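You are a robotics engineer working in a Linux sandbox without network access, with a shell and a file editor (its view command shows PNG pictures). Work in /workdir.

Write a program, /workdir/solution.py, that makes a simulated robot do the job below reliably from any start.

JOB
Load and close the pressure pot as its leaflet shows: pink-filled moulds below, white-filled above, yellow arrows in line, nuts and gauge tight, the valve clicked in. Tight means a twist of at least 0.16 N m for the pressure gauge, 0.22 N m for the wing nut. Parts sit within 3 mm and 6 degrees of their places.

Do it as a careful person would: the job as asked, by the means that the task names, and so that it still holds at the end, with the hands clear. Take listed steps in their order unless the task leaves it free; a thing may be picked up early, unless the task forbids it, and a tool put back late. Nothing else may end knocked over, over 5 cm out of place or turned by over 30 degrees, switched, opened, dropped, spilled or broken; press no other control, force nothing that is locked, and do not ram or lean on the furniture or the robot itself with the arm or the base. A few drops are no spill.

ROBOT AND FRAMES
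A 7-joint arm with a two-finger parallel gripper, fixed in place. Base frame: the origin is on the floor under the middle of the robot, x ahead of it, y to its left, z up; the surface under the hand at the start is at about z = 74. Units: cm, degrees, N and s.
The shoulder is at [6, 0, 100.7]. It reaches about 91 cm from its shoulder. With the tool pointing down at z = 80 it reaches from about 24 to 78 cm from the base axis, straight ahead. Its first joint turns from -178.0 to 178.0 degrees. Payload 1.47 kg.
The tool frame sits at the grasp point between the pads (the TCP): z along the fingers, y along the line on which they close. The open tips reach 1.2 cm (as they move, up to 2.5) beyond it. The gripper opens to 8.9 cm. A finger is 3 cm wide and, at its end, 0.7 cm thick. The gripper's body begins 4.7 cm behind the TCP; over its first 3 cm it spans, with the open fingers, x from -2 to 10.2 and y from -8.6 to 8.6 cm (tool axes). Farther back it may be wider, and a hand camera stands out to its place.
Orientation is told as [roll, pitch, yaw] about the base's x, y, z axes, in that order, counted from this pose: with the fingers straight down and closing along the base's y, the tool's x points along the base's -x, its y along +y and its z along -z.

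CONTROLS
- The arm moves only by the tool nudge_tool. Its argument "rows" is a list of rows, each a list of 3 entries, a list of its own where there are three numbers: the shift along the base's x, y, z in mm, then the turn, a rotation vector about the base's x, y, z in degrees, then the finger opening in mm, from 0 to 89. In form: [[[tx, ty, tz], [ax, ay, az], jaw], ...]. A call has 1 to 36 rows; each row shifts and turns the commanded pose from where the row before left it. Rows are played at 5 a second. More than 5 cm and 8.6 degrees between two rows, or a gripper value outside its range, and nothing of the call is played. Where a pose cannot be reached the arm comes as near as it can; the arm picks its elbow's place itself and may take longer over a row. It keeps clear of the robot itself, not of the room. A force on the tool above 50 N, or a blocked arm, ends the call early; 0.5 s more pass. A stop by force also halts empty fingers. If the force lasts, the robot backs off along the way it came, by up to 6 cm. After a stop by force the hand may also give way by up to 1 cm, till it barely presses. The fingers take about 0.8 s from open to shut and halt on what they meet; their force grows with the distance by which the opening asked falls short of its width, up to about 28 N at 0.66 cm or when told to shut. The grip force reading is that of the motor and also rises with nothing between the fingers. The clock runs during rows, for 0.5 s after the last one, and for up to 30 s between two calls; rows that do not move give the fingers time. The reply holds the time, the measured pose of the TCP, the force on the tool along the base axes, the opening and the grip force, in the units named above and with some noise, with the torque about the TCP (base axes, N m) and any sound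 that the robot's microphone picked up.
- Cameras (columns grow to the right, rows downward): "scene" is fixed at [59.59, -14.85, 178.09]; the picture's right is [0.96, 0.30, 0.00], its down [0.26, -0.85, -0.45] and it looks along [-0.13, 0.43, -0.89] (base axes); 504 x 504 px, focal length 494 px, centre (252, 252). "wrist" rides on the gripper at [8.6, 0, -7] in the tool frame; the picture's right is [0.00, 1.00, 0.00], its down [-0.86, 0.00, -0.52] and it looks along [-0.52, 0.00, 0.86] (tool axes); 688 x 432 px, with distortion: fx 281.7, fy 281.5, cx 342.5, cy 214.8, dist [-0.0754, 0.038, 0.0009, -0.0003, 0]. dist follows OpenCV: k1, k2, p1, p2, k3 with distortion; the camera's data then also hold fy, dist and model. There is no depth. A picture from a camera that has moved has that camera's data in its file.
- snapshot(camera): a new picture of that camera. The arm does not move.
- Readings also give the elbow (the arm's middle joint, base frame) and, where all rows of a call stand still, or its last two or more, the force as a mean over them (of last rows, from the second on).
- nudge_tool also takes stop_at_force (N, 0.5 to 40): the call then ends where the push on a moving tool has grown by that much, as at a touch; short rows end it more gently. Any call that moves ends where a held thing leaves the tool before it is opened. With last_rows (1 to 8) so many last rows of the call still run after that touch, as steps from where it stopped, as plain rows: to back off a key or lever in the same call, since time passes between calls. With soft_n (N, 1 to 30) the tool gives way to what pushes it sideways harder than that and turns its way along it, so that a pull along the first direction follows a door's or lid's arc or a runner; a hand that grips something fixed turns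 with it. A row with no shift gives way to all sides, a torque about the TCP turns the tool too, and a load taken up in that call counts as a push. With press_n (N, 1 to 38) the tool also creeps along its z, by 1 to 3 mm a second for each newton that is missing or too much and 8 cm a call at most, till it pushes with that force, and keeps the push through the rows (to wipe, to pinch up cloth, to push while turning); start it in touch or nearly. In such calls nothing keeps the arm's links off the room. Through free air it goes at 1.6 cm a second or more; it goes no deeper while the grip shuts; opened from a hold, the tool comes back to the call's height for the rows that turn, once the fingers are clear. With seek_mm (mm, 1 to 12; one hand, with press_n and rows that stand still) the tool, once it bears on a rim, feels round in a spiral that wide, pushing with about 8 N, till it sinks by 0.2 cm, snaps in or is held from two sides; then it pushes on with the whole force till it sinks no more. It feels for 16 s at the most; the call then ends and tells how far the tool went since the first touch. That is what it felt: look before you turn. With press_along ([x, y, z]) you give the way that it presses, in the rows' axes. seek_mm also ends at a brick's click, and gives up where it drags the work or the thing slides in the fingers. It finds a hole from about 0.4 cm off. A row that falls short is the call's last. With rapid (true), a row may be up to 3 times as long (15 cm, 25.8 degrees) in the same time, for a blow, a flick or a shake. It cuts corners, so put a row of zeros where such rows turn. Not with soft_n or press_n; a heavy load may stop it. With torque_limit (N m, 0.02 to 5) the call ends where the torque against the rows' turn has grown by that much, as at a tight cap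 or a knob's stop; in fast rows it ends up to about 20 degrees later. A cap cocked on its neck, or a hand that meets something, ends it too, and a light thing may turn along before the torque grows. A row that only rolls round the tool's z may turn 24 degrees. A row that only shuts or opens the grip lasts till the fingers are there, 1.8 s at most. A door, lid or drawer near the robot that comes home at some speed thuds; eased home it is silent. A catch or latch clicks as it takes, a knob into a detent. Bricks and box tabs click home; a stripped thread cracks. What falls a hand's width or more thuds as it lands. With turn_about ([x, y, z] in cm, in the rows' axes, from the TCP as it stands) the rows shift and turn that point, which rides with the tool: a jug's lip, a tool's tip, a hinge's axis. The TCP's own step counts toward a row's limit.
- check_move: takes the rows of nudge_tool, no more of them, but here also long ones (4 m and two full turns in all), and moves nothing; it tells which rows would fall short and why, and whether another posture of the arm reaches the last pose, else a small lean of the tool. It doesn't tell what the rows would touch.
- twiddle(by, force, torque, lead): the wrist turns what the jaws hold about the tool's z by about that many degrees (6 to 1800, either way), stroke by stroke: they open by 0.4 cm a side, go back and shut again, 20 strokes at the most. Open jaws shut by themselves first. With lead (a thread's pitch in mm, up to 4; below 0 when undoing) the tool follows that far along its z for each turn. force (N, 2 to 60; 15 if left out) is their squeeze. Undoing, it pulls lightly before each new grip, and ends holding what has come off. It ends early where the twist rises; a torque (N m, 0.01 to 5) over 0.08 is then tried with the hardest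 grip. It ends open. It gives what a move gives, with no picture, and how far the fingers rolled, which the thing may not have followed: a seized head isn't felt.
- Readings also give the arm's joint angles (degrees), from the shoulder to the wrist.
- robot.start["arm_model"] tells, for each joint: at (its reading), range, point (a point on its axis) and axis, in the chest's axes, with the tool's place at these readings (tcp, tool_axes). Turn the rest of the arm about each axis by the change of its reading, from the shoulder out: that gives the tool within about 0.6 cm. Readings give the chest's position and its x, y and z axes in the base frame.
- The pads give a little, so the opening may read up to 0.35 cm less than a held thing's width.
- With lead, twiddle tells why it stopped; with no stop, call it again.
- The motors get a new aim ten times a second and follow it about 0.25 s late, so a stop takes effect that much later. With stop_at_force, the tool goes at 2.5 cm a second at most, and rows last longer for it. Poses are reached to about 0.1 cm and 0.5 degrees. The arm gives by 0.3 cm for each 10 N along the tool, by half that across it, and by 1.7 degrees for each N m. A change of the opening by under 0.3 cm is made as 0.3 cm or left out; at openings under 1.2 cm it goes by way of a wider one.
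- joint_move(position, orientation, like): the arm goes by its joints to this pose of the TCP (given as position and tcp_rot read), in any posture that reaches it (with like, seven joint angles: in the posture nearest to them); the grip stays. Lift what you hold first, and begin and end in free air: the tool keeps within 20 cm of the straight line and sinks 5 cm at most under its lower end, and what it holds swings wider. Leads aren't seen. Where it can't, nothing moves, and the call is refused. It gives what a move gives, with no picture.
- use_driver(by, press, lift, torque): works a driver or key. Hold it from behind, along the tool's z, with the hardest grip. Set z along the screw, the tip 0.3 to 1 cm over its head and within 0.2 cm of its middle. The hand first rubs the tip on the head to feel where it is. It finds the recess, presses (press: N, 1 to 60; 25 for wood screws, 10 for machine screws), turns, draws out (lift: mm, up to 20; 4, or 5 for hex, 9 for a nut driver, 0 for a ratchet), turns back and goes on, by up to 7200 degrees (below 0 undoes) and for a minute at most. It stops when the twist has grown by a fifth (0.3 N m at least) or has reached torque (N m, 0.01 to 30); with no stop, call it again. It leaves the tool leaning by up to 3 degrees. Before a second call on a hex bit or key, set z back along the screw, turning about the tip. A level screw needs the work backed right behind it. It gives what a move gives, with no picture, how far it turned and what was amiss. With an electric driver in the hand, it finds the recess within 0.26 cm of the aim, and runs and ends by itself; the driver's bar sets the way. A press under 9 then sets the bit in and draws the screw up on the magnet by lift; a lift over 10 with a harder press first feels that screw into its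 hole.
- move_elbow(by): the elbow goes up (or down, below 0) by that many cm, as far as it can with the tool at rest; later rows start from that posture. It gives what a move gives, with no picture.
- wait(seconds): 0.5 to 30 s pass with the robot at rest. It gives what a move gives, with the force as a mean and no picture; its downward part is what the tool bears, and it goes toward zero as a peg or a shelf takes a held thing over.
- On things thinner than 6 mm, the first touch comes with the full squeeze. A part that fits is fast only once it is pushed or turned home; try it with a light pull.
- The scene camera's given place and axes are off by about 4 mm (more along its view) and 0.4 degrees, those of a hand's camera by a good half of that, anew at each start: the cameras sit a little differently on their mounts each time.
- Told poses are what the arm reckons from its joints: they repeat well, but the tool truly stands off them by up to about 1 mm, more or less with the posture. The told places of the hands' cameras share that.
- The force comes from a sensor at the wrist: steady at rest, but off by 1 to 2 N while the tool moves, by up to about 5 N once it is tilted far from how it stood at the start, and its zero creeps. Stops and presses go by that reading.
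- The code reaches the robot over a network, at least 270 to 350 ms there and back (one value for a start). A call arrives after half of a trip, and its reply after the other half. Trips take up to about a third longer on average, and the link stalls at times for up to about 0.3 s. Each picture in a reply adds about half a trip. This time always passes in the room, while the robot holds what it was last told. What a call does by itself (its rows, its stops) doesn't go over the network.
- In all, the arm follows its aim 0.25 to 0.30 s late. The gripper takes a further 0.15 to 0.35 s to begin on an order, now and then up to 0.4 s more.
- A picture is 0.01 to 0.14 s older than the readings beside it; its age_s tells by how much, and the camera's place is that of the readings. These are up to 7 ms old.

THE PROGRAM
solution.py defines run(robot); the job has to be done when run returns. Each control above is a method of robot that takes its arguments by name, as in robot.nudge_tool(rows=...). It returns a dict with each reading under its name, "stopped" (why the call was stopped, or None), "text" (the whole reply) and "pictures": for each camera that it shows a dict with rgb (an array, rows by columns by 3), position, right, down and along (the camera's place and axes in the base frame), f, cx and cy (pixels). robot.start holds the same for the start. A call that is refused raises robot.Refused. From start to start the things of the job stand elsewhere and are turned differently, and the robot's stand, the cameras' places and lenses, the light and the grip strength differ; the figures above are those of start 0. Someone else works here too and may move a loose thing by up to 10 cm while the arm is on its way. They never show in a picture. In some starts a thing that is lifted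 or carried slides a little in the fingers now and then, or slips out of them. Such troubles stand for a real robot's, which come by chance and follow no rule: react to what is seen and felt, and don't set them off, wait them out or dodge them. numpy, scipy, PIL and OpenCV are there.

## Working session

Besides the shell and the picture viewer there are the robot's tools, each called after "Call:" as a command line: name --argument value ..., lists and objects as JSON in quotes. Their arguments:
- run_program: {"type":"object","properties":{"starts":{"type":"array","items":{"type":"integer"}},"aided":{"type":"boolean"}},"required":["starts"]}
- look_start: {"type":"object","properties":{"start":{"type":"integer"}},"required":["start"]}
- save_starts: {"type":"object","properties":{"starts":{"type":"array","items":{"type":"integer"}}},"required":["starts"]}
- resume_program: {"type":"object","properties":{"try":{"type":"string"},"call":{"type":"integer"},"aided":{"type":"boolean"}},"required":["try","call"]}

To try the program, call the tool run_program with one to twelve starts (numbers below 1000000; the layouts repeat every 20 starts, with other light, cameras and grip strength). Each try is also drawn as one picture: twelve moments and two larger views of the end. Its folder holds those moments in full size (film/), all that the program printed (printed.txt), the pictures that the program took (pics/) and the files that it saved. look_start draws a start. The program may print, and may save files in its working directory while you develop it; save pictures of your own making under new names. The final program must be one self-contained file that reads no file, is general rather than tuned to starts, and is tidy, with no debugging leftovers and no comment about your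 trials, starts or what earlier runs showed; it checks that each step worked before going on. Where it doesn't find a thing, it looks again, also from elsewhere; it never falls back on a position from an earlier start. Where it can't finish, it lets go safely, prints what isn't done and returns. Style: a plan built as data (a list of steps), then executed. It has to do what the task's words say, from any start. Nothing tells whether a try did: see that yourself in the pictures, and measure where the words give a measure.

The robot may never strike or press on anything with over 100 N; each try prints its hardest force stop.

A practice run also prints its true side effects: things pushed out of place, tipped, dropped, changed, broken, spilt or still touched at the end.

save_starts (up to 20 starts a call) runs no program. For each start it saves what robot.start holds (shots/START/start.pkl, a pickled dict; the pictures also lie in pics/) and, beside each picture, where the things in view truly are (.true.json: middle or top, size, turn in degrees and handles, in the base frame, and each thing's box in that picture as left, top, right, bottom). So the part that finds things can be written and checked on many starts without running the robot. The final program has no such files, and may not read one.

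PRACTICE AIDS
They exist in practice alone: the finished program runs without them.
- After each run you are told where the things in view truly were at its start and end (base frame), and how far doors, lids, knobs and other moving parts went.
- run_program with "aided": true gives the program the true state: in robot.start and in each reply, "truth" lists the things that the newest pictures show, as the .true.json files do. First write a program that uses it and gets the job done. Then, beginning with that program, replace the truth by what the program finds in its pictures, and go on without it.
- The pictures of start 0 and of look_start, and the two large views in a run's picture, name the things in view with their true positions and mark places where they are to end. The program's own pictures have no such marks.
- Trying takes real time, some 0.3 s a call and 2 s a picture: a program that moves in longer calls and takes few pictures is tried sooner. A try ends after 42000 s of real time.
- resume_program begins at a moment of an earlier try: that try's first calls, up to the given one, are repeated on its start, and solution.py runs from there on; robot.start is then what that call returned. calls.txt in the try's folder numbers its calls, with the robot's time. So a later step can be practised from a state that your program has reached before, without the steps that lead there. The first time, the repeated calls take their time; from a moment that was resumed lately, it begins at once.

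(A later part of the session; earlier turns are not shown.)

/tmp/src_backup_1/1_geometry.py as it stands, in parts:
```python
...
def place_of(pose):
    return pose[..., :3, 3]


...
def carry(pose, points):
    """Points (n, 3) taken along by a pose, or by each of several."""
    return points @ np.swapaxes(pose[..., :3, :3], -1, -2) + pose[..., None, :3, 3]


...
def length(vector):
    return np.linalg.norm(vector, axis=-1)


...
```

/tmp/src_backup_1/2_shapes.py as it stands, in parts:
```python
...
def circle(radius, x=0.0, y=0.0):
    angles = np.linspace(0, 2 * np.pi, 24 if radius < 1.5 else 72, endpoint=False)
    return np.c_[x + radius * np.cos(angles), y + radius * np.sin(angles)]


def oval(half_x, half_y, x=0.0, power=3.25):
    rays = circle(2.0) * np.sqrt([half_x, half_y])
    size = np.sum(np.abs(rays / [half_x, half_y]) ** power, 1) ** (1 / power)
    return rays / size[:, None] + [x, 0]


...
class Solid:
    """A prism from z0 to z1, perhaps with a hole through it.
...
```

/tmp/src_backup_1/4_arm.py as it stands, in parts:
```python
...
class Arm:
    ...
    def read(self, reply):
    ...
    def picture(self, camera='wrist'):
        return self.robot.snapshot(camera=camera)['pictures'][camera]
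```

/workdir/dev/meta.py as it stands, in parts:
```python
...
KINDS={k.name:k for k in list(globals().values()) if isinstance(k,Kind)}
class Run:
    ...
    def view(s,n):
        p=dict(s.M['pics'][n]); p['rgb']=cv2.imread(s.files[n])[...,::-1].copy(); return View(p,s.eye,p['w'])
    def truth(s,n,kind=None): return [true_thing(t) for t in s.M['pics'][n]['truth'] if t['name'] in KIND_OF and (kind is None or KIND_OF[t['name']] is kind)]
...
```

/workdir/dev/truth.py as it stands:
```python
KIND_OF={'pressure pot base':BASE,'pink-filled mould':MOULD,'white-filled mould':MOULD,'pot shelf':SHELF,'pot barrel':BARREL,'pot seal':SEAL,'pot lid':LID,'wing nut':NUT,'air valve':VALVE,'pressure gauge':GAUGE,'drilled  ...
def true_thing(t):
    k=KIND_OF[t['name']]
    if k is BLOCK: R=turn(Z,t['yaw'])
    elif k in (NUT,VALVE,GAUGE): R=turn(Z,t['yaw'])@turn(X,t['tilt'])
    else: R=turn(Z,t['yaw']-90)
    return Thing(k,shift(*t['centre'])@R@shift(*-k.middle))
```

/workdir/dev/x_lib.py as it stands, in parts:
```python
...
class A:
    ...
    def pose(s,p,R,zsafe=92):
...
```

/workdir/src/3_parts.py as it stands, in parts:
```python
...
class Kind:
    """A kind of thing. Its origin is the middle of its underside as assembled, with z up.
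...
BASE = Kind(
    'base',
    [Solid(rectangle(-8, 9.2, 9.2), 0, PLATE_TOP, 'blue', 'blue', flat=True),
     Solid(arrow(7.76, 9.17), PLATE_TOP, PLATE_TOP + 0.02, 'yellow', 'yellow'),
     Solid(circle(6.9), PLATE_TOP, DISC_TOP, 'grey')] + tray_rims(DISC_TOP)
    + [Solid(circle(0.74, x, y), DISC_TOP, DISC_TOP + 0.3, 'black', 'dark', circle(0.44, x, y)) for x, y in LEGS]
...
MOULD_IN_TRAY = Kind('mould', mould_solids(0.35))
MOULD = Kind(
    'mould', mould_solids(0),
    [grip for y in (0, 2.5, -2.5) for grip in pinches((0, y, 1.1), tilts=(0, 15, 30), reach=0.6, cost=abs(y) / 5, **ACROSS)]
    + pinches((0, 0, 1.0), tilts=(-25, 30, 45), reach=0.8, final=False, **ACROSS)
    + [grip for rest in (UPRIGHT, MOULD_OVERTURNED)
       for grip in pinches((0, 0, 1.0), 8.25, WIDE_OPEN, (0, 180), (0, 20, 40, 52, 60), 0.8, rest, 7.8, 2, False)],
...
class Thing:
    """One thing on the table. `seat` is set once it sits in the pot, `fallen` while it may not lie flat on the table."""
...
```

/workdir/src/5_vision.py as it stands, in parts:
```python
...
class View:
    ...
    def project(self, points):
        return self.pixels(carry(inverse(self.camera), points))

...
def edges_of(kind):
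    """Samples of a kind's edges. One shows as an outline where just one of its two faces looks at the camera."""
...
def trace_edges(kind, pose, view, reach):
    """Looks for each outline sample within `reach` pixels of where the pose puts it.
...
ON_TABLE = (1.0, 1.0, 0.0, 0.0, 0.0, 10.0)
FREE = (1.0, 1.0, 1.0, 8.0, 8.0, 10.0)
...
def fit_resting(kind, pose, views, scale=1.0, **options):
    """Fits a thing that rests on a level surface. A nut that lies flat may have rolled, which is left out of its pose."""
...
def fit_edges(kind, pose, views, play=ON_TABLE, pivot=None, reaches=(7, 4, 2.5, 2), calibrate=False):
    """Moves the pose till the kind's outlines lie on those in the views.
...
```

```bash
cd /workdir && cat > /tmp/q.py <<'E'
import glob,re
for d in sorted(glob.glob('/workdir/runs/02[2357]*')):
    try: L=open(d+'/log.txt').read().split('\n')
    except Exception: continue
    out=[];cur=None;bz=None
    for l in L:
        if l.startswith(' > fit_in'): cur=l.split()[-1]; out.append(' |'+cur[:3]); 
        m=re.match(r'  fit#\d+ track_pot base .*err\(\S+ \S+ (\S+)',l)
        if m and bz is None: bz=m[1]
        if cur and l.startswith(' = lower'): out.append(l.split()[-1].replace('0.','.'))
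        if cur and l.startswith(' = feel_in'): out.append(l.split()[-2][0]+l.split()[-1].replace('0.','.'))
        if l.startswith(' > let_go') or 'TROUBLE' in l: cur=None
        if l.startswith('STEP 11'): break
    if out: print(d[-12:],bz,' '.join(out)[:220])
E
python3 /tmp/q.py
```

```text
s/022_start0 -0.03  |mou .13  |mou .14  |she .14  |mou .13  |mou .15  |bar .06  |sea .48 T.21  |lid .04
s/022_start1 -0.00  |mou .13  |mou .08  |she .06  |mou .06  |mou .09  |bar .08  |sea .53 F.29 -.08 T-.16  |lid .03
/022_start13 0.03  |mou .04  |mou .03  |she .07  |mou .05  |mou .08  |bar -.01  |sea .07  |lid -.01
/022_start15 0.02  |mou .09  |mou .07  |she .07  |mou .10  |mou .12  |bar .11  |sea .49 T.17  |lid .01
s/022_start2 0.01  |mou .06  |mou .06  |she .13 T.02  |mou  |mou .04  |mou .06  |bar .06  |sea .08  |lid -.05
s/022_start3 0.03  |mou .06  |mou .03  |she .04  |mou .06  |mou .06  |bar .01  |sea -.01  |lid -.01
s/022_start4 0.00  |mou .44 F.26  |mou .10  |she .11  |mou .11  |mou .10  |bar .10  |sea .14  |lid .03 T-.09
s/022_start5 0.02  |mou .08  |mou .06  |she
s/022_start6 0.12  |mou -.02  |mou .08 T.03  |she  |she  |she .03  |mou -.00  |mou -.05  |bar -.03  |sea .06  |lid -.04
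s/022_start7 -0.04  |mou .11  |mou .38 T.10  |she .11  |mou .15  |mou .12  |bar .11  |sea .08  |lid .02
/025_start10 -0.00  |mou .07  |mou .08  |she .08  |mou .09  |mou .07
/025_start12 -0.00  |mou .09  |mou .11  |she .12
/025_start16 0.02  |mou .09  |mou .06  |she .09  |mou .06  |mou .07  |bar .03  |sea -.06  |lid .02
/025_start18 -0.02  |mou .02 T.01  |mou .10  |she .05  |mou .02  |mou .08
s/025_start8 0.01  |mou .08  |mou .11
027_start111 -0.02  |mou .06  |mou .09  |she .10  |mou .09  |mou .10  |bar .07  |sea .03  |lid -.02
027_start132 -0.16  |mou .23 F.18 .33 F.30 .34 F.32 .52 F.51  |mou .24 F.23 .34 F.31 .50 F.42 .48 F.40  |mou .23 T.15  |mou .29 F.19 .21 F.22 .36 T.23  |she .16  |mou .23 T.14  |mou .25 F.20 .30 F.19 .18 T.16  |bar .26 F.25 .17 F.30 .15 T.
027_start154 -0.04  |mou .11  |mou .14  |she .09  |mou .09  |mou .11  |bar .11  |sea .09  |lid .01
027_start176 -0.02  |mou .09  |mou .12  |she .13  |mou .06  |mou .03  |bar .10  |sea .06  |lid .10 T-.06
027_start197 -0.01  |mou .35 T-.02  |mou .09  |she .08  |mou .42 T-.01  |mou .09  |bar .09  |sea -.19 T-.24  |lid .01
/027_start48 -0.02  |mou .08 T.07  |mou .12  |she .12  |mou .09  |mou .12  |bar .02  |sea .03  |lid .05
/027_start69 -0.03  |mou .11  |mou .12  |she .09  |mou .09  |mou .12  |bar .09  |sea .09  |lid .01
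/027_start90 -0.07  |mou .16  |mou .40 F.29 .72 F.29 .33 F.23 .63 F.23  |mou .21 T.04  |she .18 T.17  |mou .12  |mou .15  |bar .11  |sea .12  |lid .04
```

```bash
cd /workdir && cat src/5_vision.py
```

```text
# ---------------------------------------------------------------- seeing

# Each colour as (low, high, softness) of log red/green, log blue/green and log brightness, counted from the table's.
COLOURS = {
    'table': ((-0.008, 0.015, 0.012), (-0.025, 0.02, 0.025), (-0.9, 0.5, 0.2)),
    'steel': ((-0.09, -0.03, 0.02), (0.085, 0.19, 0.03), (-0.9, 0.7, 0.2)),
    'glass': ((-0.08, -0.028, 0.01), (-0.02, 0.045, 0.015), (-0.5, 0.5, 0.2)),
    'white': ((-0.09, 0.0, 0.03), (0.08, 0.2, 0.03), (-0.1, 1.0, 0.15)),
    'grey': ((-0.11, -0.04, 0.04), (0.1, 0.2, 0.04), (-0.6, 0.6, 0.2)),
    'black': ((-0.2, 0.05, 0.06), (0.0, 0.3, 0.08), (-4.0, -0.8, 0.3)),
    'blue': ((-0.6, -0.2, 0.05), (0.38, 0.8, 0.08), (-1.5, 0.4, 0.2)),
    'magenta': ((0.4, 1.4, 0.15), (0.6, 1.6, 0.15), (-1.6, 0.4, 0.2)),
    'fill': ((-0.08, 0.36, 0.06), (0.08, 0.36, 0.05), (-0.3, 1.0, 0.2)),
    'pink': ((0.17, 0.4, 0.06), (0.18, 0.36, 0.06), (-0.4, 0.6, 0.2)),
    'red': ((0.5, 1.4, 0.15), (-0.2, 0.12, 0.08), (-1.6, 0.3, 0.2)),
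    'yellow': ((0.0, 0.18, 0.08), (-1.5, -0.4, 0.15), (-0.6, 0.5, 0.2)),
    'brass': ((0.0, 0.3, 0.1), (-1.3, -0.35, 0.12), (-1.6, 0.5, 0.2)),
    'wood': ((0.14, 0.24, 0.03), (-0.32, -0.15, 0.04), (-1.1, 0.0, 0.2)),
}
# Each edge channel as weights of red, green and blue, scaled so that a clear edge is a step of about 1.
# Shiny metal may be lighter or darker than its surroundings, so any step in either of two channels counts there.
CHANNELS = {
    'blue': [(-3, 0, 3)], 'yellow': [(1.5, 1.5, -3)], 'magenta': [(1.5, -3, 1.5)], 'green': [(-1, 2, -1)],
    'red': [(3, -3, 0)], 'dark': [(-1, -1, -1)], 'light': [(1, 1, 1)], 'paper': [(-10, 0, 10)],
    'glass': [(-30, 25, 5)], 'wood': [(5, 0, -5)], 'shiny': [(0.8, 0.8, 0.8), (-7, 0, 7)],
}


def tones(rgb):
    level = np.log(cv2.GaussianBlur(rgb.astype(np.float32), (0, 0), 0.9) + 8)
    return np.dstack([level[..., 0] - level[..., 1], level[..., 2] - level[..., 1], np.log(np.exp(level).mean(2))])


def table_tone(pictures):
    """The commonest bright colour in the pictures, which is the table's."""
    pixels = np.vstack([tones(picture['rgb'])[:260:2, ::2].reshape(-1, 3) for picture in pictures])
    pixels = pixels[pixels[:, 2] > np.median(pixels[:, 2]) - 0.5]
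    counts, reds, blues = np.histogram2d(pixels[:, 0], pixels[:, 1], 200, [(-0.4, 0.6), (-0.7, 0.3)])
    red, blue = np.unravel_index(cv2.GaussianBlur(counts, (0, 0), 1.5).argmax(), counts.shape)
    return np.median(pixels[length(pixels[:, :2] - [reds[red], blues[blue]]) < 0.025], 0)


class Eye:
    """What is learnt about the wrist camera: the table's colour in it, and how far it sits off its told place."""

    def __init__(self, pictures):
        self.table_tone = table_tone(pictures)
        tint = np.exp([self.table_tone[0], 0, self.table_tone[1]])
        self.table_rgb = (tint / tint.mean() * np.exp(self.table_tone[2]) - 8).astype(np.float32)
        self.mount = np.eye(4)


class View:
    """One picture of the wrist camera."""

    def __init__(self, picture, eye, opening):
        self.picture, self.eye, self.cache = picture, eye, {}
        self.told = shift(*picture['position'])
        axes = np.transpose([picture['right'], picture['down'], picture['along']])
        self.told[:3, :3] = Rotation.from_matrix(axes).as_matrix()
        self.tones = tones(picture['rgb']) - eye.table_tone
        self.open = np.pad(np.ones(np.subtract(self.tones.shape[:2], 6), np.float32), 3)
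        self.hide(finger_solids(opening) + BODY[:1], inverse(CAMERA @ eye.mount))

    @property
    def camera(self):
        return self.told @ self.eye.mount

    def pixels(self, local):
        """Where points given in the camera's axes show in the picture."""
        lens = self.picture
        k1, k2, p1, p2, k3 = lens['dist']
        depth = np.maximum(local[..., 2], 0.01)
        x, y = np.clip(local[..., 0] / depth, -3, 3), np.clip(local[..., 1] / depth, -3, 3)
        r = x * x + y * y
        gain = 1 + r * (k1 + r * (k2 + r * k3))
        return np.stack([lens['cx'] + lens['f'] * (x * gain + 2 * p1 * x * y + p2 * (r + 2 * x * x)),
                         lens['cy'] + lens['fy'] * (y * gain + 2 * p2 * x * y + p1 * (r + 2 * y * y))], -1)

    def project(self, points):
        return self.pixels(carry(inverse(self.camera), points))

    def hide(self, solids, pose):
        """Leaves out the pixels that the solids cover; the pose is given in the camera's axes."""
        covered = np.zeros(self.open.shape, np.uint8)
        for piece in (piece for solid in solids if solid.colour != 'glass' for piece in solid.convex_pieces()):
            corners = self.pixels(carry(pose, piece))
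            cv2.fillConvexPoly(covered, cv2.convexHull(np.clip(corners, -2000, 2000).astype(np.int32)), 1)
        self.open = self.open * (1 - cv2.dilate(covered, np.ones((5, 5))))

    def without(self, things):
        view = copy(self)
        for thing in things:
            view.hide(thing.kind.solids, inverse(self.camera) @ thing.pose)
        return view

    def remember(self, key, layer):
        """Keeps a layer made from the picture, with the last few others."""
        self.cache[key] = layer
        if len(self.cache) > 7:
            del self.cache[next(iter(self.cache))]

    def likeness(self, colour):
        if colour not in self.cache:
            low, high, softness = np.float32(COLOURS[colour]).T
            excess = np.maximum(np.maximum(low - self.tones, self.tones - high), 0) / softness
            self.remember(colour, np.exp(-0.5 * np.einsum('ijk,ijk->ij', excess, excess)).astype(np.float32))
        return self.cache[colour]

    def share(self, colour, points):
        """How well the points have the colour; None if most of them are hidden."""
        at = self.project(points).T[::-1]
        shown = map_coordinates(self.open, at, order=0)
        return None if shown.mean() < 0.5 else np.average(map_coordinates(self.likeness(colour), at, order=1), weights=shown)

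    def steps(self, name, lines):
        """The steps of a channel along bundles of lines in the picture, each across 2.5 pixels."""
        if (name,) not in self.cache:
            layers = [self.picture['rgb'] / self.eye.table_rgb @ np.float32(weights) for weights in CHANNELS[name]]
            self.remember((name,), [cv2.GaussianBlur(layer, (0, 0), 1.5 if name == 'glass' else 0.7) for layer in layers])
        profiles = np.array([map_coordinates(layer, np.moveaxis(lines, -1, 0)[::-1], order=1, mode='nearest').mean(2)
                             for layer in self.cache[name,]])
        steps = profiles[..., :-10] - profiles[..., 10:]
        return steps[0] if len(steps) == 1 else np.linalg.norm(steps, axis=0)


@lru_cache(None)
def top_marks(kind, rest):
    """What a resting thing shows from above: for each colour, the points that have it."""
    cell = 0.1 if kind.radius < 5 else 0.2
    solids = [solid for solid in kind.solids if solid.colour]
    skins = [carry(kind.lies[rest] @ shift(*-kind.middle * [1, 1, 0]), solid.skin(0.7 * cell)) for solid in solids]
    points, owner = np.vstack(skins), np.repeat(np.arange(len(skins)), [len(skin) for skin in skins])
    order = np.argsort(points[:, 2], kind='stable')
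    half = int((np.abs(points[:, :2]).max() + 2) / cell)
    rows, columns = np.transpose(np.round(points[order, :2] / cell).astype(int) + half)
    top, height = np.full((2 * half + 1,) * 2, -1), np.zeros((2 * half + 1,) * 2)
    top[rows, columns], height[rows, columns] = owner[order], points[order, 2]
    gap, nearest = distance_transform_edt(~binary_fill_holes(top >= 0), cell, return_indices=True)
    names = np.where(top >= 0, np.array([solid.colour for solid in solids])[top], '')
    names = np.where((gap > 0.2) & (gap < 0.7 + kind.radius / 15), 'table', names)
    height = height[tuple(nearest)]
    spots = np.dstack([(np.indices(top.shape).transpose(1, 2, 0) - half) * cell, height])
    return {name: spots[(names == name) & (height < 8)] for name in np.unique(names) if name}


class TopMap:
    """Several views laid over each other as a map seen from above, for any colour and height."""

    def __init__(self, views, low, high, cell):
        self.views, self.low, self.cell = views, np.array(low[:2], float), cell
        self.spots = np.stack(np.meshgrid(*[np.arange(a, b, cell) for a, b in zip(low[:2], high[:2])], indexing='ij'), -1)
        self.pixels, self.layers = {}, {}

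    def layer(self, colour, height):
        if height not in self.pixels:
            points = np.dstack([self.spots, np.full(self.spots.shape[:2], TABLE + height)])
            self.pixels[height] = [view.project(points.reshape(-1, 3)).reshape(self.spots.shape).astype(np.float32)
                                   for view in self.views]
        if (colour, height) not in self.layers:
            pairs = list(zip(self.views, self.pixels[height]))
            seen = sum(cv2.remap(view.open, at, None, cv2.INTER_LINEAR) for view, at in pairs)
            alike = sum(cv2.remap(view.likeness(colour) * view.open, at, None, cv2.INTER_LINEAR) for view, at in pairs)
            self.layers[colour, height] = (alike + 0.002) / (seen + 0.01)
        return self.layers[colour, height]

    def share(self, colour, points):
        """For each spot of the map, how well the points have the colour if they are put there."""
        half = int(np.abs(points[:, :2]).max() / self.cell) + 1
        index = np.round(points[:, :2] / self.cell).astype(int) + half
        spacing = 0.4 if np.ptp(points[:, 2]) < 3 else 2.0
        levels = np.round(points[:, 2] / spacing) * spacing
        total = 0
        for level in np.unique(levels):
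            kernel = np.zeros((2 * half + 1,) * 2, np.float32)
            np.add.at(kernel, tuple(index[levels == level].T), 1 / len(points))
            total = total + cv2.filter2D(self.layer(colour, round(level, 1)), -1, kernel, borderType=cv2.BORDER_CONSTANT)
        return total

    def search(self, kind, rest, count=1, floor=0.0, yaws=None):
        """The best places for a kind of thing in one of its rests, `floor` over the table, as (score, pose)."""
        lie = kind.lies[rest]
        if yaws is None:
            period = kind.period if lie[2, 2] > 0.9 else 360
            yaws = np.linspace(0, period, int(period / np.clip(150 * self.cell / kind.radius, 3, 15)) + 1, endpoint=False)
        moves = shift(z=floor) @ turn(Z, yaws)
        best, choice = np.zeros(self.spots.shape[:2], np.float32), np.zeros(self.spots.shape[:2], int)
        for index, move in enumerate(moves):
            shares = [self.share(colour, carry(move, points)) for colour, points in top_marks(kind, rest).items()
                      if colour != 'table' or floor == 0]
            score = np.exp(np.mean(np.log(np.maximum(shares, 0) + 0.01), 0))
            choice[score > best], best = index, np.maximum(best, score)
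        found = []
        for _ in range(count):
            spot = np.unravel_index(best.argmax(), best.shape)
            pose = shift(*self.spots[spot], TABLE) @ moves[choice[spot]] @ lie @ shift(*-kind.middle * [1, 1, 0])
            found.append((float(best[spot]), pose))
            best[length(self.spots - self.spots[spot]) < 2.5 + kind.radius / 4] = 0
        return found


@lru_cache(None)
def aspects(kind):
    """What a kind shows from all round: the directions, its colours, and for each direction
    points (from its middle), their colours and the area in view."""
    chance = np.random.default_rng(0)
    turns = Rotation.random(400, random_state=0).as_matrix()
    solids = [solid for solid in kind.solids if solid.colour]
    colours, cell = sorted({solid.colour for solid in solids}), kind.radius / 20
    skins = [solid.skin(0.7 * cell) - kind.middle for solid in solids]
    points = np.vstack(skins)
    colour = np.repeat([colours.index(solid.colour) for solid in solids], [len(skin) for skin in skins])
    picks, areas = [], []
    for axes in turns:
        across, up, depth = (points @ axes).T
        order = np.argsort(-depth - 1.5 * cell * (np.bincount(colour)[colour] < len(points) / 4))
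        shown = order[np.unique(np.round(across / cell)[order] + 100 * np.round(up / cell)[order], return_index=True)[1]]
        weights = 1 / np.sqrt(np.bincount(colour[shown])[colour[shown]] + 10)
        picks.append(chance.choice(shown, 64, len(shown) < 64, weights / weights.sum()))
        areas.append(len(shown))
    return turns[:, :, 2], colours, points[np.array(picks)], colour[np.array(picks)], areas / np.mean(areas)


def colour_layers(kind, view, blur):
    """For each of a kind's colours, how much each pixel speaks for it or against it. Glass shows over the bare table only."""
    against = view.likeness('table') if kind is BARREL else 0.3
    return np.array([cv2.GaussianBlur((view.likeness(colour) - against) * view.open, (0, 0), blur) for colour in aspects(kind)[1]])


def colour_match(kind, poses, views, layers):
    """How well each pose of a kind's middle explains the views by its colours."""
    directions, _, points, colours, areas = aspects(kind)
    matches = []
    for view, layer in zip(views, layers):
        relative = inverse(view.camera) @ poses
        aspect = ((-place_of(relative)[:, None] @ relative[:, :3, :3])[:, 0] @ directions.T).argmax(1)
        columns, rows = np.moveaxis(view.pixels(carry(relative, points[aspect])) + 0.5, -1, 0).astype(int)
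        alike = layer[colours[aspect], np.clip(rows, 0, layer.shape[1] - 1), np.clip(columns, 0, layer.shape[2] - 1)]
        matches.append(alike.mean(1) * np.sqrt(areas[aspect] * 25 / length(place_of(relative))))
    return np.mean(matches, 0) + np.min(matches, 0)


def search_askew(kind, views, middle, span):
    """The likeliest poses of a thing that may lie any way round and on top of others.

    A swarm of random poses climbs toward those that put the kind's colours right in all views.
    """
    chance, count, steepest = np.random.default_rng(0), 30000, 95 if kind.radius > 5 else 180
    angles = chance.uniform(0, (360, steepest, 360), (count, 3))
    places = chance.uniform(np.r_[middle[:2] - span, TABLE], np.r_[middle[:2] + span, TABLE + 13], (count, 3))
    poses = shift(*places.T) @ turn(Z, angles[:, 0]) @ turn(X, angles[:, 1]) @ turn(Z, angles[:, 2])
    for keep, spread in ((400, 1.0), (200, 0.7), (100, 0.45), (50, 0.3), (24, 0.2), (12, 0.1)):
        layers = [colour_layers(kind, view, spread * (3 + kind.radius / 2)) for view in views]

        def scores(poses):
            possible = (angle_between(poses[:, :3, 2], Z) <= steepest) & (poses[:, 2, 3] > TABLE)
            matches = [colour_match(kind, batch, views, layers) for batch in np.array_split(poses, len(poses) // 2000 + 1)]
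            return np.where(possible, np.concatenate(matches), -9)

        poses = poses[np.argsort(-scores(poses))[:keep]]
        for _ in range(5):
            steps = spread * chance.normal(size=(3200 // keep, keep, 6)) * chance.random((3200 // keep, keep, 1))
            steps[0] = 0
            tried = shift(*np.moveaxis(steps[..., :3], -1, 0) * (0.4 + kind.radius / 6)) @ poses @ spin(40 * steps[..., 3:])
            poses = tried[scores(tried.reshape(-1, 4, 4)).reshape(-1, keep).argmax(0), np.arange(keep)]
    return poses @ shift(*-kind.middle)


Fit = namedtuple('Fit', 'pose support samples')
Edges = namedtuple('Edges', 'points tangents face_a face_b outward channel')


def solid_edges(solid, spacing):
    """Groups of (points, tangent, one face's normal, the other's, outward direction) along a solid's edges."""
    for line, sign in ((solid.outline, 1), (solid.hole, -1)):
        if line is None:
            continue
        normals = np.c_[sign * outward_normals(line), np.zeros(len(line))]
        flat, side = along_outline(line, spacing)
        top, bottom = (np.c_[flat, np.full(len(flat), z)] for z in (solid.z1, solid.z0))
        wall, run = normals[side], np.cross(Z, normals[side])
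        if solid.flat or solid.edge == 'shiny':
            yield top, run, Z, 0 * Z, wall
        if solid.edge == 'shiny':
            yield bottom, run, -Z, 0 * Z, wall
        elif sign < 0 and not solid.flat:
            yield top, run, -wall, 0 * Z, wall
            yield bottom, run, wall, 0 * Z, wall
        if sign > 0 and not solid.flat:
            yield top, run, Z, wall, wall + Z
            yield bottom, run, -Z, wall, wall - Z
            before = np.roll(normals, 1, 0)
            for z in np.arange(solid.z0 + 0.15, solid.z1 - 0.1, spacing):
                yield np.c_[line, np.full(len(line), z)], Z, before, normals, before + normals


@lru_cache(None)
def edges_of(kind):
    """Samples of a kind's edges. One shows as an outline where just one of its two faces looks at the camera."""
    pieces = []
    for solid in (solid for solid in kind.solids if solid.edge):
        for points, *directions in solid_edges(solid, min(0.6, kind.radius / 12)):
            directions = [np.broadcast_to(d, points.shape) @ solid.frame[:3, :3].T for d in directions]
            points = carry(solid.frame, points)
            bare = np.ones(len(points), bool)
            for other in (other for other in kind.solids if other is not solid and other.colour == solid.colour):
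                beside = carry(inverse(other.frame), points + 0.08 * unit(directions[-1]))
                bare &= ~(other.covers(beside[:, :2]) & (beside[:, 2] > other.z0) & (beside[:, 2] < other.z1))
            pieces.append([field[bare] for field in (points, *directions, np.full(len(points), solid.edge))])
    return Edges(*map(np.concatenate, zip(*pieces)))


def trace_edges(kind, pose, view, reach):
    """Looks for each outline sample within `reach` pixels of where the pose puts it.

    Gives the samples, where they were found, the normals of the search and the steps in brightness.
    """
    edges = edges_of(kind)
    camera = place_of(inverse(pose) @ view.camera)
    sight = camera - edges.points
    shown = np.flatnonzero((np.sum(sight * edges.face_a, 1) > 0) != (np.sum(sight * edges.face_b, 1) > 0))
    for solid in (solid for solid in kind.solids if solid.colour and not solid.ring and solid.z1 - solid.z0 > 0.25):
        shown = shown[~solid.blocks(edges.points[shown], camera)]
    at = view.project(carry(pose, edges.points[shown]))
    free = map_coordinates(view.open, at.T[::-1], order=0) > 0
    shown, at = shown[free], at[free]
    along = unit(view.project(carry(pose, edges.points[shown] + 0.01 * edges.tangents[shown])) - at)
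    normals = along[:, ::-1] * [1, -1]
    normals *= np.sign(np.sum((view.project(carry(pose, edges.points[shown] + 0.01 * edges.outward[shown])) - at) * normals, 1))[:, None]
    offsets = np.arange(-reach - 1.5, reach + 1.51, 0.25)
    lines = at[:, None, None] + offsets[:, None, None] * normals[:, None, None] + np.array([-1.2, 0, 1.2])[:, None] * along[:, None, None]
    offsets = offsets[5:-5]
    steps = np.zeros((len(shown), len(offsets)))
    for name in np.unique(edges.channel[shown]):
        steps[edges.channel[shown] == name] = view.steps(name, lines[edges.channel[shown] == name])
    peak = (steps * (1 - 0.3 * (offsets / reach) ** 2)).argmax(1) if len(shown) else np.zeros(0, int)
    near = np.exp(-0.5 * ((offsets - offsets[peak, None]) / 1.0) ** 2) * np.maximum(steps, 1e-6) ** 4
    found = at + (near @ offsets / near.sum(1))[:, None] * normals
    strength = np.where((peak > 0) & (peak < len(offsets) - 1), steps[np.arange(len(shown)), peak], 0)
    return edges.points[shown], found, normals, np.clip((strength - 0.1) / 0.3, 0, 1)


ON_TABLE = (1.0, 1.0, 0.0, 0.0, 0.0, 10.0)
FREE = (1.0, 1.0, 1.0, 8.0, 8.0, 10.0)
MOUNT_PLAY = (0.3, 0.3, 0.3, 0.3, 0.3, 0.3)


def fit_resting(kind, pose, views, scale=1.0, **options):
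    """Fits a thing that rests on a level surface. A nut that lies flat may have rolled, which is left out of its pose."""
    play = scale * np.array(ON_TABLE)
    if kind is not NUT:
        return fit_edges(kind, pose, views, play, **options)
    flat = abs(pose[2, 2]) < 0.2
    pivot = shift(*carry(pose, kind.middle[None])[0]) @ turn(Z, heading(pose[:3, 2]))
    starts = [pivot @ turn(Z, yaw * scale) @ inverse(pivot) @ pose @ turn(Z, roll)
              for yaw, roll in zip(*grid((0, -12, 12), (0, -17, 17) if flat else (0,)))]
    best = max((fit_edges(kind, start, views, play + [0, 0, 0, 4 * flat, 0, 0], pivot, **options) for start in starts),
               key=lambda fit: fit.support)
    return best._replace(pose=best.pose @ turn(Z, -wrapped(heading(best.pose[2, 1::-1]), 180))) if flat else best


def fit_edges(kind, pose, views, play=ON_TABLE, pivot=None, reaches=(7, 4, 2.5, 2), calibrate=False):
    """Moves the pose till the kind's outlines lie on those in the views.

    `play` tells how far it may shift and turn along the axes of `pivot`; with `calibrate` the camera's mount
    is fitted too. Gives the pose, the share of the outline that the views confirm, and the samples in view.
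    """
    pivot = shift(*carry(pose, kind.middle[None])[0]) if pivot is None else pivot
    eye, start = views[0].eye, inverse(pivot) @ pose
    scales = np.r_[play, MOUNT_PLAY if calibrate else ()]
    values = np.zeros(len(scales))

    def apply(values):
        if calibrate:
            eye.mount = small_move(values[6:] * scales[6:])
        return pivot @ small_move(values[:6] * scales[:6]) @ start

    def misses(values, traces):
        pose = apply(values)
        return np.concatenate([np.sum((view.project(carry(pose, points)) - found) * normals, 1)
                               for view, (points, found, normals, _) in zip(views, traces)])

    for reach in reaches:
        traces = [trace_edges(kind, apply(values), view, reach) for view in views]
        trust = np.concatenate([trace[3] for trace in traces])
        if len(trust) < 8:
            return Fit(pose, 0.0, 0)
        now = misses(values, traces)
        slopes = np.transpose([misses(values + 0.01 * probe, traces) - now for probe in np.eye(len(values))]) / 0.01
        change = np.zeros(len(values))
        for spread in np.geomspace(reach / 2, max(reach / 6, 0.5), 6):
            weights = trust / (1 + ((now + slopes @ change) / spread) ** 2)
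            change = -np.linalg.solve((slopes.T * weights) @ slopes + 2 * np.eye(len(values)), (slopes.T * weights) @ now + 2 * values)
        values = values + change
    support = np.mean(trust * (np.abs(misses(values, traces)) < 1.2))
    return Fit(apply(values), float(support), len(trust))
```

```bash
cd /workdir && cat src/1_geometry.py | head -40; sed -n 1,100p src/2_shapes.py; cat dev/ed.py dev/v
```

```text
"""Load and close the pressure pot.

Poses are 4x4 matrices in the robot's base frame, in centimetres and degrees. Each part has one
shape description, from which the program finds it in pictures and keeps the hand clear of it.
The job itself is the list PLAN at the end of the file.
"""
from collections import namedtuple
from copy import copy
from functools import lru_cache

import cv2
import numpy as np
from scipy.ndimage import binary_fill_holes, distance_transform_edt, map_coordinates
from scipy.spatial.transform import Rotation

TABLE = 74.0
X, Y, Z = np.eye(3)


class Trouble(Exception):
    """A step did not work as intended."""


# ---------------------------------------------------------------- geometry

def shift(x=0.0, y=0.0, z=0.0):
    """A translation; the arguments may be arrays."""
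    x, y, z = np.broadcast_arrays(x, y, z)
    pose = np.tile(np.eye(4), x.shape + (1, 1))
    pose[..., :3, 3] = np.stack([x, y, z], -1)
    return pose


def spin(vector):
    """A rotation by a rotation vector, or by each of several."""
    vector = np.asarray(vector, float)
    pose = np.tile(np.eye(4), vector.shape[:-1] + (1, 1))
    turned = Rotation.from_rotvec(vector.reshape(-1, 3), degrees=True).as_matrix()
    pose[..., :3, :3] = turned.reshape(vector.shape[:-1] + (3, 3))
    return pose
# ---------------------------------------------------------------- shapes

def circle(radius, x=0.0, y=0.0):
    angles = np.linspace(0, 2 * np.pi, 24 if radius < 1.5 else 72, endpoint=False)
    return np.c_[x + radius * np.cos(angles), y + radius * np.sin(angles)]


def oval(half_x, half_y, x=0.0, power=3.25):
    rays = circle(2.0) * np.sqrt([half_x, half_y])
    size = np.sum(np.abs(rays / [half_x, half_y]) ** power, 1) ** (1 / power)
    return rays / size[:, None] + [x, 0]


def egg(half_x, half_y, x, y):
    cosine, sine = circle(1.0).T
    return np.c_[x + half_x * cosine, y + half_y * sine * (1 - 0.22 * cosine)]


def rectangle(x0, x1, half_y):
    return np.array([[x0, -half_y], [x1, -half_y], [x1, half_y], [x0, half_y]], float)


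def arrow(tail, point):
    return np.array([[tail, -2.25], [point, 0], [tail, 2.25]])


def along_outline(outline, spacing):
    """Points along a closed outline, and the index of the side that each lies on."""
    sides = np.roll(outline, -1, 0) - outline
    counts = np.ceil(length(sides) / spacing).astype(int)
    side = np.repeat(np.arange(len(outline)), counts)
    share = np.concatenate([(np.arange(n) + 0.5) / n for n in counts])
    return outline[side] + share[:, None] * sides[side], side


def outward_normals(outline):
    sides = np.roll(outline, -1, 0) - outline
    return unit(np.c_[sides[:, 1], -sides[:, 0]])


def inside(outline, points):
    """Which points lie in a convex, anticlockwise outline."""
    normals = outward_normals(outline)
    return np.all(points @ normals.T <= np.sum(outline * normals, 1) + 1e-6, 1)


class Solid:
    """A prism from z0 to z1, perhaps with a hole through it.

    `edge` names the picture channel in which it is brighter than its surroundings;
    `flat` says that only its top face shows so.
    """

    def __init__(self, outline, z0, z1, colour=None, edge=None, hole=None, flat=False, frame=np.eye(4)):
        self.outline, self.hole, self.frame = np.array(outline, float), hole, frame
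        self.z0, self.z1, self.colour, self.edge, self.flat = z0, z1, colour, edge, flat or z1 - z0 < 0.05
        self.ring = hole is not None and np.ptp(hole[:, 0]) > 3

    def covers(self, points):
        covered = inside(self.outline, points)
        return covered if self.hole is None else covered & ~inside(self.hole, points)

    def blocks(self, points, camera):
        """Which of the points the solid hides from the camera, if its hole is left aside."""
        points, camera = carry(inverse(self.frame), points), carry(inverse(self.frame), camera[None])
        sides = outward_normals(self.outline)
        normals = np.vstack([np.c_[sides, np.zeros(len(sides))], Z, -Z])
        room = np.r_[np.sum(self.outline * sides, 1), self.z1, -self.z0] - 0.03 - points @ normals.T
        slope = (camera - points) @ normals.T
        meeting = room / np.where(np.abs(slope) < 1e-9, 1e-9, slope)
        return np.where(slope < 0, meeting, 0).max(1, initial=0) < np.where(slope >= 0, meeting, 1).min(1)

    def convex_pieces(self):
        """The corners of convex pieces that make up the solid."""
        flats = [self.outline]
        if self.ring:
            flats = [np.vstack([np.roll(line, -first, 0)[:4] for line in (self.outline, self.hole)])
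                     for first in range(0, len(self.hole), 3)]
        return [carry(self.frame, np.vstack([np.c_[flat, np.full(len(flat), z)] for z in (self.z0, self.z1)])) for flat in flats]

    def skin(self, spacing):
        """Points all over the surface."""
        low, high = self.outline.min(0), self.outline.max(0)
        face = np.c_[tuple(grid(*[np.arange(a + spacing / 2, b, spacing) for a, b in zip(low, high)]))]
        face = face[self.covers(face)]
        rim = [along_outline(line, spacing)[0] for line in (self.outline, self.hole) if line is not None]
        rim = np.vstack(rim + [self.outline])
        if len(self.outline) > 12:
            rim = rim[np.unique(np.round(rim / spacing * 1.5), axis=0, return_index=True)[1]]
        levels = np.linspace(self.z0, self.z1, int((self.z1 - self.z0) / spacing) + 2)
        layers = [(face, self.z0), (face, self.z1)] + [(rim, z) for z in levels]
        return carry(self.frame, np.vstack([np.c_[flat, np.full(len(flat), z)] for flat, z in layers]))


def skin_of(solids, spacing):
    return np.vstack([solid.skin(spacing) for solid in solids])


# ---------------------------------------------------------------- the hand

def sub(p,a,b,n=1):
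    p='/workdir/src/'+p.replace('.py','')+'.py'; s=open(p).read(); assert a in s,(p,a); open(p,'w').write(s.replace(a,b) if n==0 else s.replace(a,b,n))
def between_(p,a,b,new):
    p='/workdir/src/'+p.replace('.py','')+'.py'; s=open(p).read(); i=s.index(a); j=s.index(b,i) if b else len(s); open(p,'w').write(s[:i]+new+s[j:])
#!/bin/bash
# run python from stdin with dev imports; old views are removed first
rm -f /workdir/view/*.png; cd /workdir
( echo "import sys,time,pickle,glob; sys.path[:0]=['/workdir/dev','/workdir']"; echo "from src import *"; echo "import tools as T"; cat ) > /tmp/v_$$.py; python3 /tmp/v_$$.py
```

```bash
cd /workdir && cat > /tmp/q.py <<'E'
exec(open('/workdir/dev/meta.py').read())
def err(r,n,kind,pose):
    c=r.truth(n,kind)
    if not c: return None
    m=Thing(kind,pose).middle; o=min(c,key=lambda o:length(o.middle-m)); return m-o.middle
tot={}
for d in sorted(glob.glob('/workdir/runs/02[27]*')):
    try: r=Run(d.split('/')[-1]); f=[f for f in r.fits if f['who']=='calibrate'][-1]
    except Exception as e: continue
    views=[r.view(n) for n in f['pics']]; s=d[-12:]
    others=[g for g in r.fits if g['who']=='pick' and g['fit'][1]>.7 and g['err'] is not None and length(g['err'][:3])<.5][:8]
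    ins=[g for g in r.fits if g['who']=='inspect' and g['fit'][1]>.6 and g['err'] is not None and length(g['err'][:3])<.5 and g['kind'] in('shelf','lid','mould')][:5]
    for zp in (0.1,0.01):
        r.eye.mount=np.eye(4)
        fit=fit_edges(BASE,f['pose'],views,(1,1,zp,.1,.1,10),None,(8,6,4,2.5,2,2),True)
        E=np.array([err(r,g['pics'][0],KINDS[g['kind']],fit_resting(KINDS[g['kind']],g['fit'][0],[r.view(g['pics'][0])],0.3).pose) for g in others]).reshape(-1,3)
        F=np.array([err(r,g['pics'][0],KINDS[g['kind']],fit_edges(MOULD_IN_TRAY if g['kind']=='mould' else KINDS[g['kind']],g['fit'][0],[r.view(n) for n in g['pics']],FREE).pose) for g in ins]).reshape(-1,3)
        tot.setdefault(zp,[]).extend(E[:,:2].ravel())
        s+=' | s%.2f z%.2f mount%s pick%.2f insz%.2f'%(fit.support,fit.pose[2,3]-74,np.round(place_of(r.eye.mount),2),np.sqrt((E[:,:2]**2).mean()),F[:,2].mean())
    print(s)
print({k:np.sqrt(np.mean(np.square(v))) for k,v in tot.items()})
E
time dev/v < /tmp/q.py 2>&1 | grep -v Warn
```

```text
s/022_start0 | s0.99 z-0.03 mount[-0.19  0.27 -0.2 ] pick0.10 insz-0.13 | s0.99 z-0.01 mount[-0.18  0.29 -0.22] pick0.10 insz-0.11
s/022_start1 | s0.99 z-0.00 mount[-0.01  0.14 -0.06] pick0.09 insz-0.11 | s0.99 z-0.00 mount[-0.01  0.14 -0.06] pick0.09 insz-0.11
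/022_start13 | s0.99 z0.03 mount[0.04 0.05 0.2 ] pick0.08 insz-0.05 | s0.99 z0.01 mount[0.04 0.04 0.21] pick0.08 insz-0.07
/022_start15 | s0.98 z0.02 mount[ 0.1  -0.27 -0.32] pick0.06 insz-0.05 | s0.98 z0.00 mount[ 0.1  -0.28 -0.31] pick0.06 insz-0.06
s/022_start2 | s0.99 z0.01 mount[ 0.03 -0.18 -0.42] pick0.07 insz-0.09 | s0.99 z0.00 mount[ 0.03 -0.18 -0.41] pick0.07 insz-0.10
s/022_start3 | s0.99 z0.03 mount[-0.12  0.25  0.04] pick0.08 insz-0.08 | s0.99 z0.01 mount[-0.13  0.23  0.06] pick0.07 insz-0.10
s/022_start4 | s0.99 z0.00 mount[-0.27  0.03  0.01] pick0.09 insz-0.06 | s0.99 z0.00 mount[-0.27  0.03  0.01] pick0.09 insz-0.06
s/022_start5 | s0.99 z0.02 mount[-0.22  0.13  0.18] pick0.06 insz-0.07 | s0.99 z0.00 mount[-0.22  0.13  0.19] pick0.06 insz-0.08
s/022_start6 | s0.98 z0.12 mount[0.02 0.16 0.34] pick0.13 insz0.07 | s0.93 z0.02 mount[-0.02  0.06  0.43] pick0.10 insz-0.05
s/022_start7 | s0.99 z-0.04 mount[-0.02 -0.13 -0.47] pick0.08 insz-0.10 | s0.99 z-0.01 mount[-0.02 -0.13 -0.49] pick0.08 insz-0.08
027_start111 | s0.99 z-0.02 mount[0.02 0.02 0.08] pick0.07 insz-0.10 | s0.99 z-0.01 mount[0.01 0.02 0.07] pick0.07 insz-0.09
027_start132 | s0.99 z-0.16 mount[-0.18 -0.05 -0.52] pick0.14 insz-0.24 | s0.98 z-0.03 mount[-0.2   0.05 -0.63] pick0.09 insz-0.11
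027_start154 | s0.99 z-0.04 mount[ 0.16 -0.02 -0.04] pick0.07 insz-0.17 | s0.99 z-0.01 mount[ 0.17 -0.   -0.07] pick0.07 insz-0.14
027_start176 | s0.99 z-0.02 mount[ 0.04 -0.28 -0.21] pick0.07 insz-0.06 | s0.99 z-0.01 mount[ 0.05 -0.27 -0.23] pick0.07 insz-0.05
027_start197 | s0.99 z-0.01 mount[-0.05 -0.15  0.32] pick0.07 insz-0.07 | s0.99 z-0.00 mount[-0.05 -0.15  0.31] pick0.07 insz-0.07
/027_start48 | s0.99 z-0.02 mount[ 0.11 -0.25  0.12] pick0.09 insz-0.06 | s0.99 z-0.01 mount[ 0.12 -0.25  0.11] pick0.09 insz-0.05
/027_start69 | s0.98 z-0.03 mount[0.14 0.07 0.53] pick0.07 insz-0.12 | s0.98 z-0.01 mount[0.14 0.08 0.52] pick0.06 insz-0.11
/027_start90 | s0.99 z-0.07 mount[ 0.16  0.23 -0.29] pick0.11 insz-0.18 | s0.99 z-0.02 mount[ 0.18  0.27 -0.33] pick0.10 insz-0.14
{0.1: np.float64(0.08922298833899903), 0.01: np.float64(0.08136024314693233)}
real	0m39.998s
user	0m39.894s
sys	0m0.304s
```

```bash
cd /workdir && cat > /tmp/q.py <<'E'
exec(open('/workdir/dev/meta.py').read())
for name in ('022_start6','027_start132','027_start90','022_start1','022_start3','027_start154'):
    r=Run(name); f=[f for f in r.fits if f['who']=='calibrate'][-1]; s=name+' f%.1f'%r.M['pics'][f['pics'][0]]['f']
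    for k in (0.99,0.995,1,1.005,1.01):
        views=[r.view(n) for n in f['pics']]
        for v in views: v.picture['f']*=k; v.picture['fy']*=k
        r.eye.mount=np.eye(4)
        fit=fit_edges(BASE,f['pose'],views,(1,1,.01,.1,.1,10),None,(8,6,4,2.5,2,2),True)
        e=[]
        for v in views:
            P,fo,n,w=trace_edges(BASE,fit.pose,v,2); m=((v.project(carry(fit.pose,P))-fo)*n).sum(1); e+=list(np.minimum(np.abs(m[w>.5]),1.5))
        s+=' | %.3f rms%.3f mz%.2f'%(k,np.sqrt(np.mean(np.square(e))),r.eye.mount[2,3])
    print(s)
E
time dev/v < /tmp/q.py 2>&1 | grep -v Warn
```

```text
022_start6 f281.7 | 0.990 rms0.485 mz0.68 | 0.995 rms0.483 mz0.55 | 1.000 rms0.480 mz0.43 | 1.005 rms0.479 mz0.30 | 1.010 rms0.477 mz0.18
027_start132 f281.7 | 0.990 rms0.430 mz-0.37 | 0.995 rms0.435 mz-0.50 | 1.000 rms0.441 mz-0.63 | 1.005 rms0.448 mz-0.76 | 1.010 rms0.456 mz-0.89
027_start90 f281.7 | 0.990 rms0.320 mz-0.07 | 0.995 rms0.325 mz-0.20 | 1.000 rms0.331 mz-0.33 | 1.005 rms0.339 mz-0.46 | 1.010 rms0.348 mz-0.59
022_start1 f281.7 | 0.990 rms0.303 mz0.19 | 0.995 rms0.303 mz0.07 | 1.000 rms0.304 mz-0.06 | 1.005 rms0.307 mz-0.19 | 1.010 rms0.312 mz-0.31
022_start3 f281.7 | 0.990 rms0.332 mz0.31 | 0.995 rms0.332 mz0.19 | 1.000 rms0.335 mz0.06 | 1.005 rms0.338 mz-0.07 | 1.010 rms0.342 mz-0.19
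027_start154 f281.7 | 0.990 rms0.291 mz0.18 | 0.995 rms0.294 mz0.06 | 1.000 rms0.301 mz-0.07 | 1.005 rms0.308 mz-0.20 | 1.010 rms0.317 mz-0.32
real	0m11.319s
user	0m11.547s
sys	0m0.132s
```

```bash
cd /workdir && cat > /tmp/q.py <<'E'
exec(open('/workdir/dev/meta.py').read())
data=[]
for d in sorted(glob.glob('/workdir/runs/02[27]*')):
    try: r=Run(d.split('/')[-1])
    except Exception as e: continue
    k=0
    for i,f in enumerate(r.fits):
        if f['kind']!='mould': continue
        if f['who']=='sight' and r.fits[i-1]['who']=='pick' and k in (0,3):
            data.append(('held',r.view(f['pics'][0]),f['pose'],f['args'])); g=r.fits[i-1]
            data.append(('pick',r.view(g['pics'][0]),g['fit'][0],(0.3*np.array(ON_TABLE),)))
        if f['who']=='sight' and r.fits[i-1]['who']=='pick': k+=1
for _,v,_,_ in data: v.tones=None
print(len(data))
def kind(p):
    a,b,x,y,sk,z,hx,hy,pw,top,bot=p
    c,s=circle(1.0).T; e=np.c_[x+a*c,y+b*s*(1-sk*c)]
    k=Kind.__new__(Kind); k.name='m'; k.middle=MOULD.middle; k.radius=MOULD.radius
    k.solids=[Solid(oval(hx,hy,power=pw),bot,top,'magenta','magenta')]+[Solid(side*e,z-.03,z,'fill','green') for side in (1,-1)]
    if z<top+.01: k.solids[0].blocks=lambda P,cam,f=k.solids[0].blocks: f(P,cam)&(P[:,2]<z-.04)
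    return k
def score(p,show=False):
    k=kind(p); out={'held':[],'pick':[]}; soft=[]
    for w,v,pose,a in data:
        f=fit_edges(k,pose,[v],a[0],a[1] if len(a)>1 else None,(4,2.5,2))
        P,fo,n,t=trace_edges(k,f.pose,v,3); m=((v.project(carry(f.pose,P))-fo)*n).sum(1)
        soft.append(np.mean(t/(1+m**2))); out[w].append(f.support)
    edges_of.cache_clear()
    if show: print({w:np.round(np.percentile(s,[0,10,50,90]),2) for w,s in out.items()})
    return np.mean(soft)
p=np.array([1.55,1.35,.09,1.9,.22,1.56,1.88,4.11,3.55,1.52,0.]); st=np.array([.03,.03,.03,.03,.04,.05,.02,.03,.2,.06,.06])
best=score(p,True); print(best); t0=time.time()
for it in range(6):
    for i in range(len(p)):
        for sg in (1,-1):
            q=p.copy(); q[i]+=sg*st[i]; s=score(q)
            if s>best: best,p=s,q; break
        else: st[i]*=.6
    print(it,round(best,3),p.round(2),round(time.time()-t0),flush=True)
    if time.time()-t0>420: break
score(p,True)
E
time dev/v < /tmp/q.py 2>&1 | grep -v Warn
```

```text
70
{'held': array([0.35, 0.4 , 0.64, 0.84]), 'pick': array([0.48, 0.6 , 0.79, 0.95])}
0.6013556451400335
0 0.601 [1.55 1.35 0.09 1.9  0.22 1.56 1.88 4.11 3.55 1.52 0.  ] 12
1 0.604 [1.55 1.35 0.09 1.9  0.24 1.59 1.88 4.09 3.55 1.52 0.04] 22
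2 0.604 [1.55 1.35 0.09 1.89 0.24 1.59 1.89 4.09 3.55 1.52 0.04] 34
3 0.606 [1.55 1.34 0.1  1.89 0.24 1.59 1.88 4.1  3.55 1.52 0.06] 44
4 0.607 [1.55 1.34 0.1  1.9  0.24 1.59 1.88 4.11 3.52 1.51 0.08] 55
5 0.608 [1.55 1.34 0.1  1.9  0.24 1.59 1.88 4.11 3.52 1.51 0.08] 66
{'held': array([0.35, 0.42, 0.64, 0.84]), 'pick': array([0.48, 0.61, 0.79, 0.95])}
real	1m9.796s
user	1m9.772s
sys	0m0.359s
```

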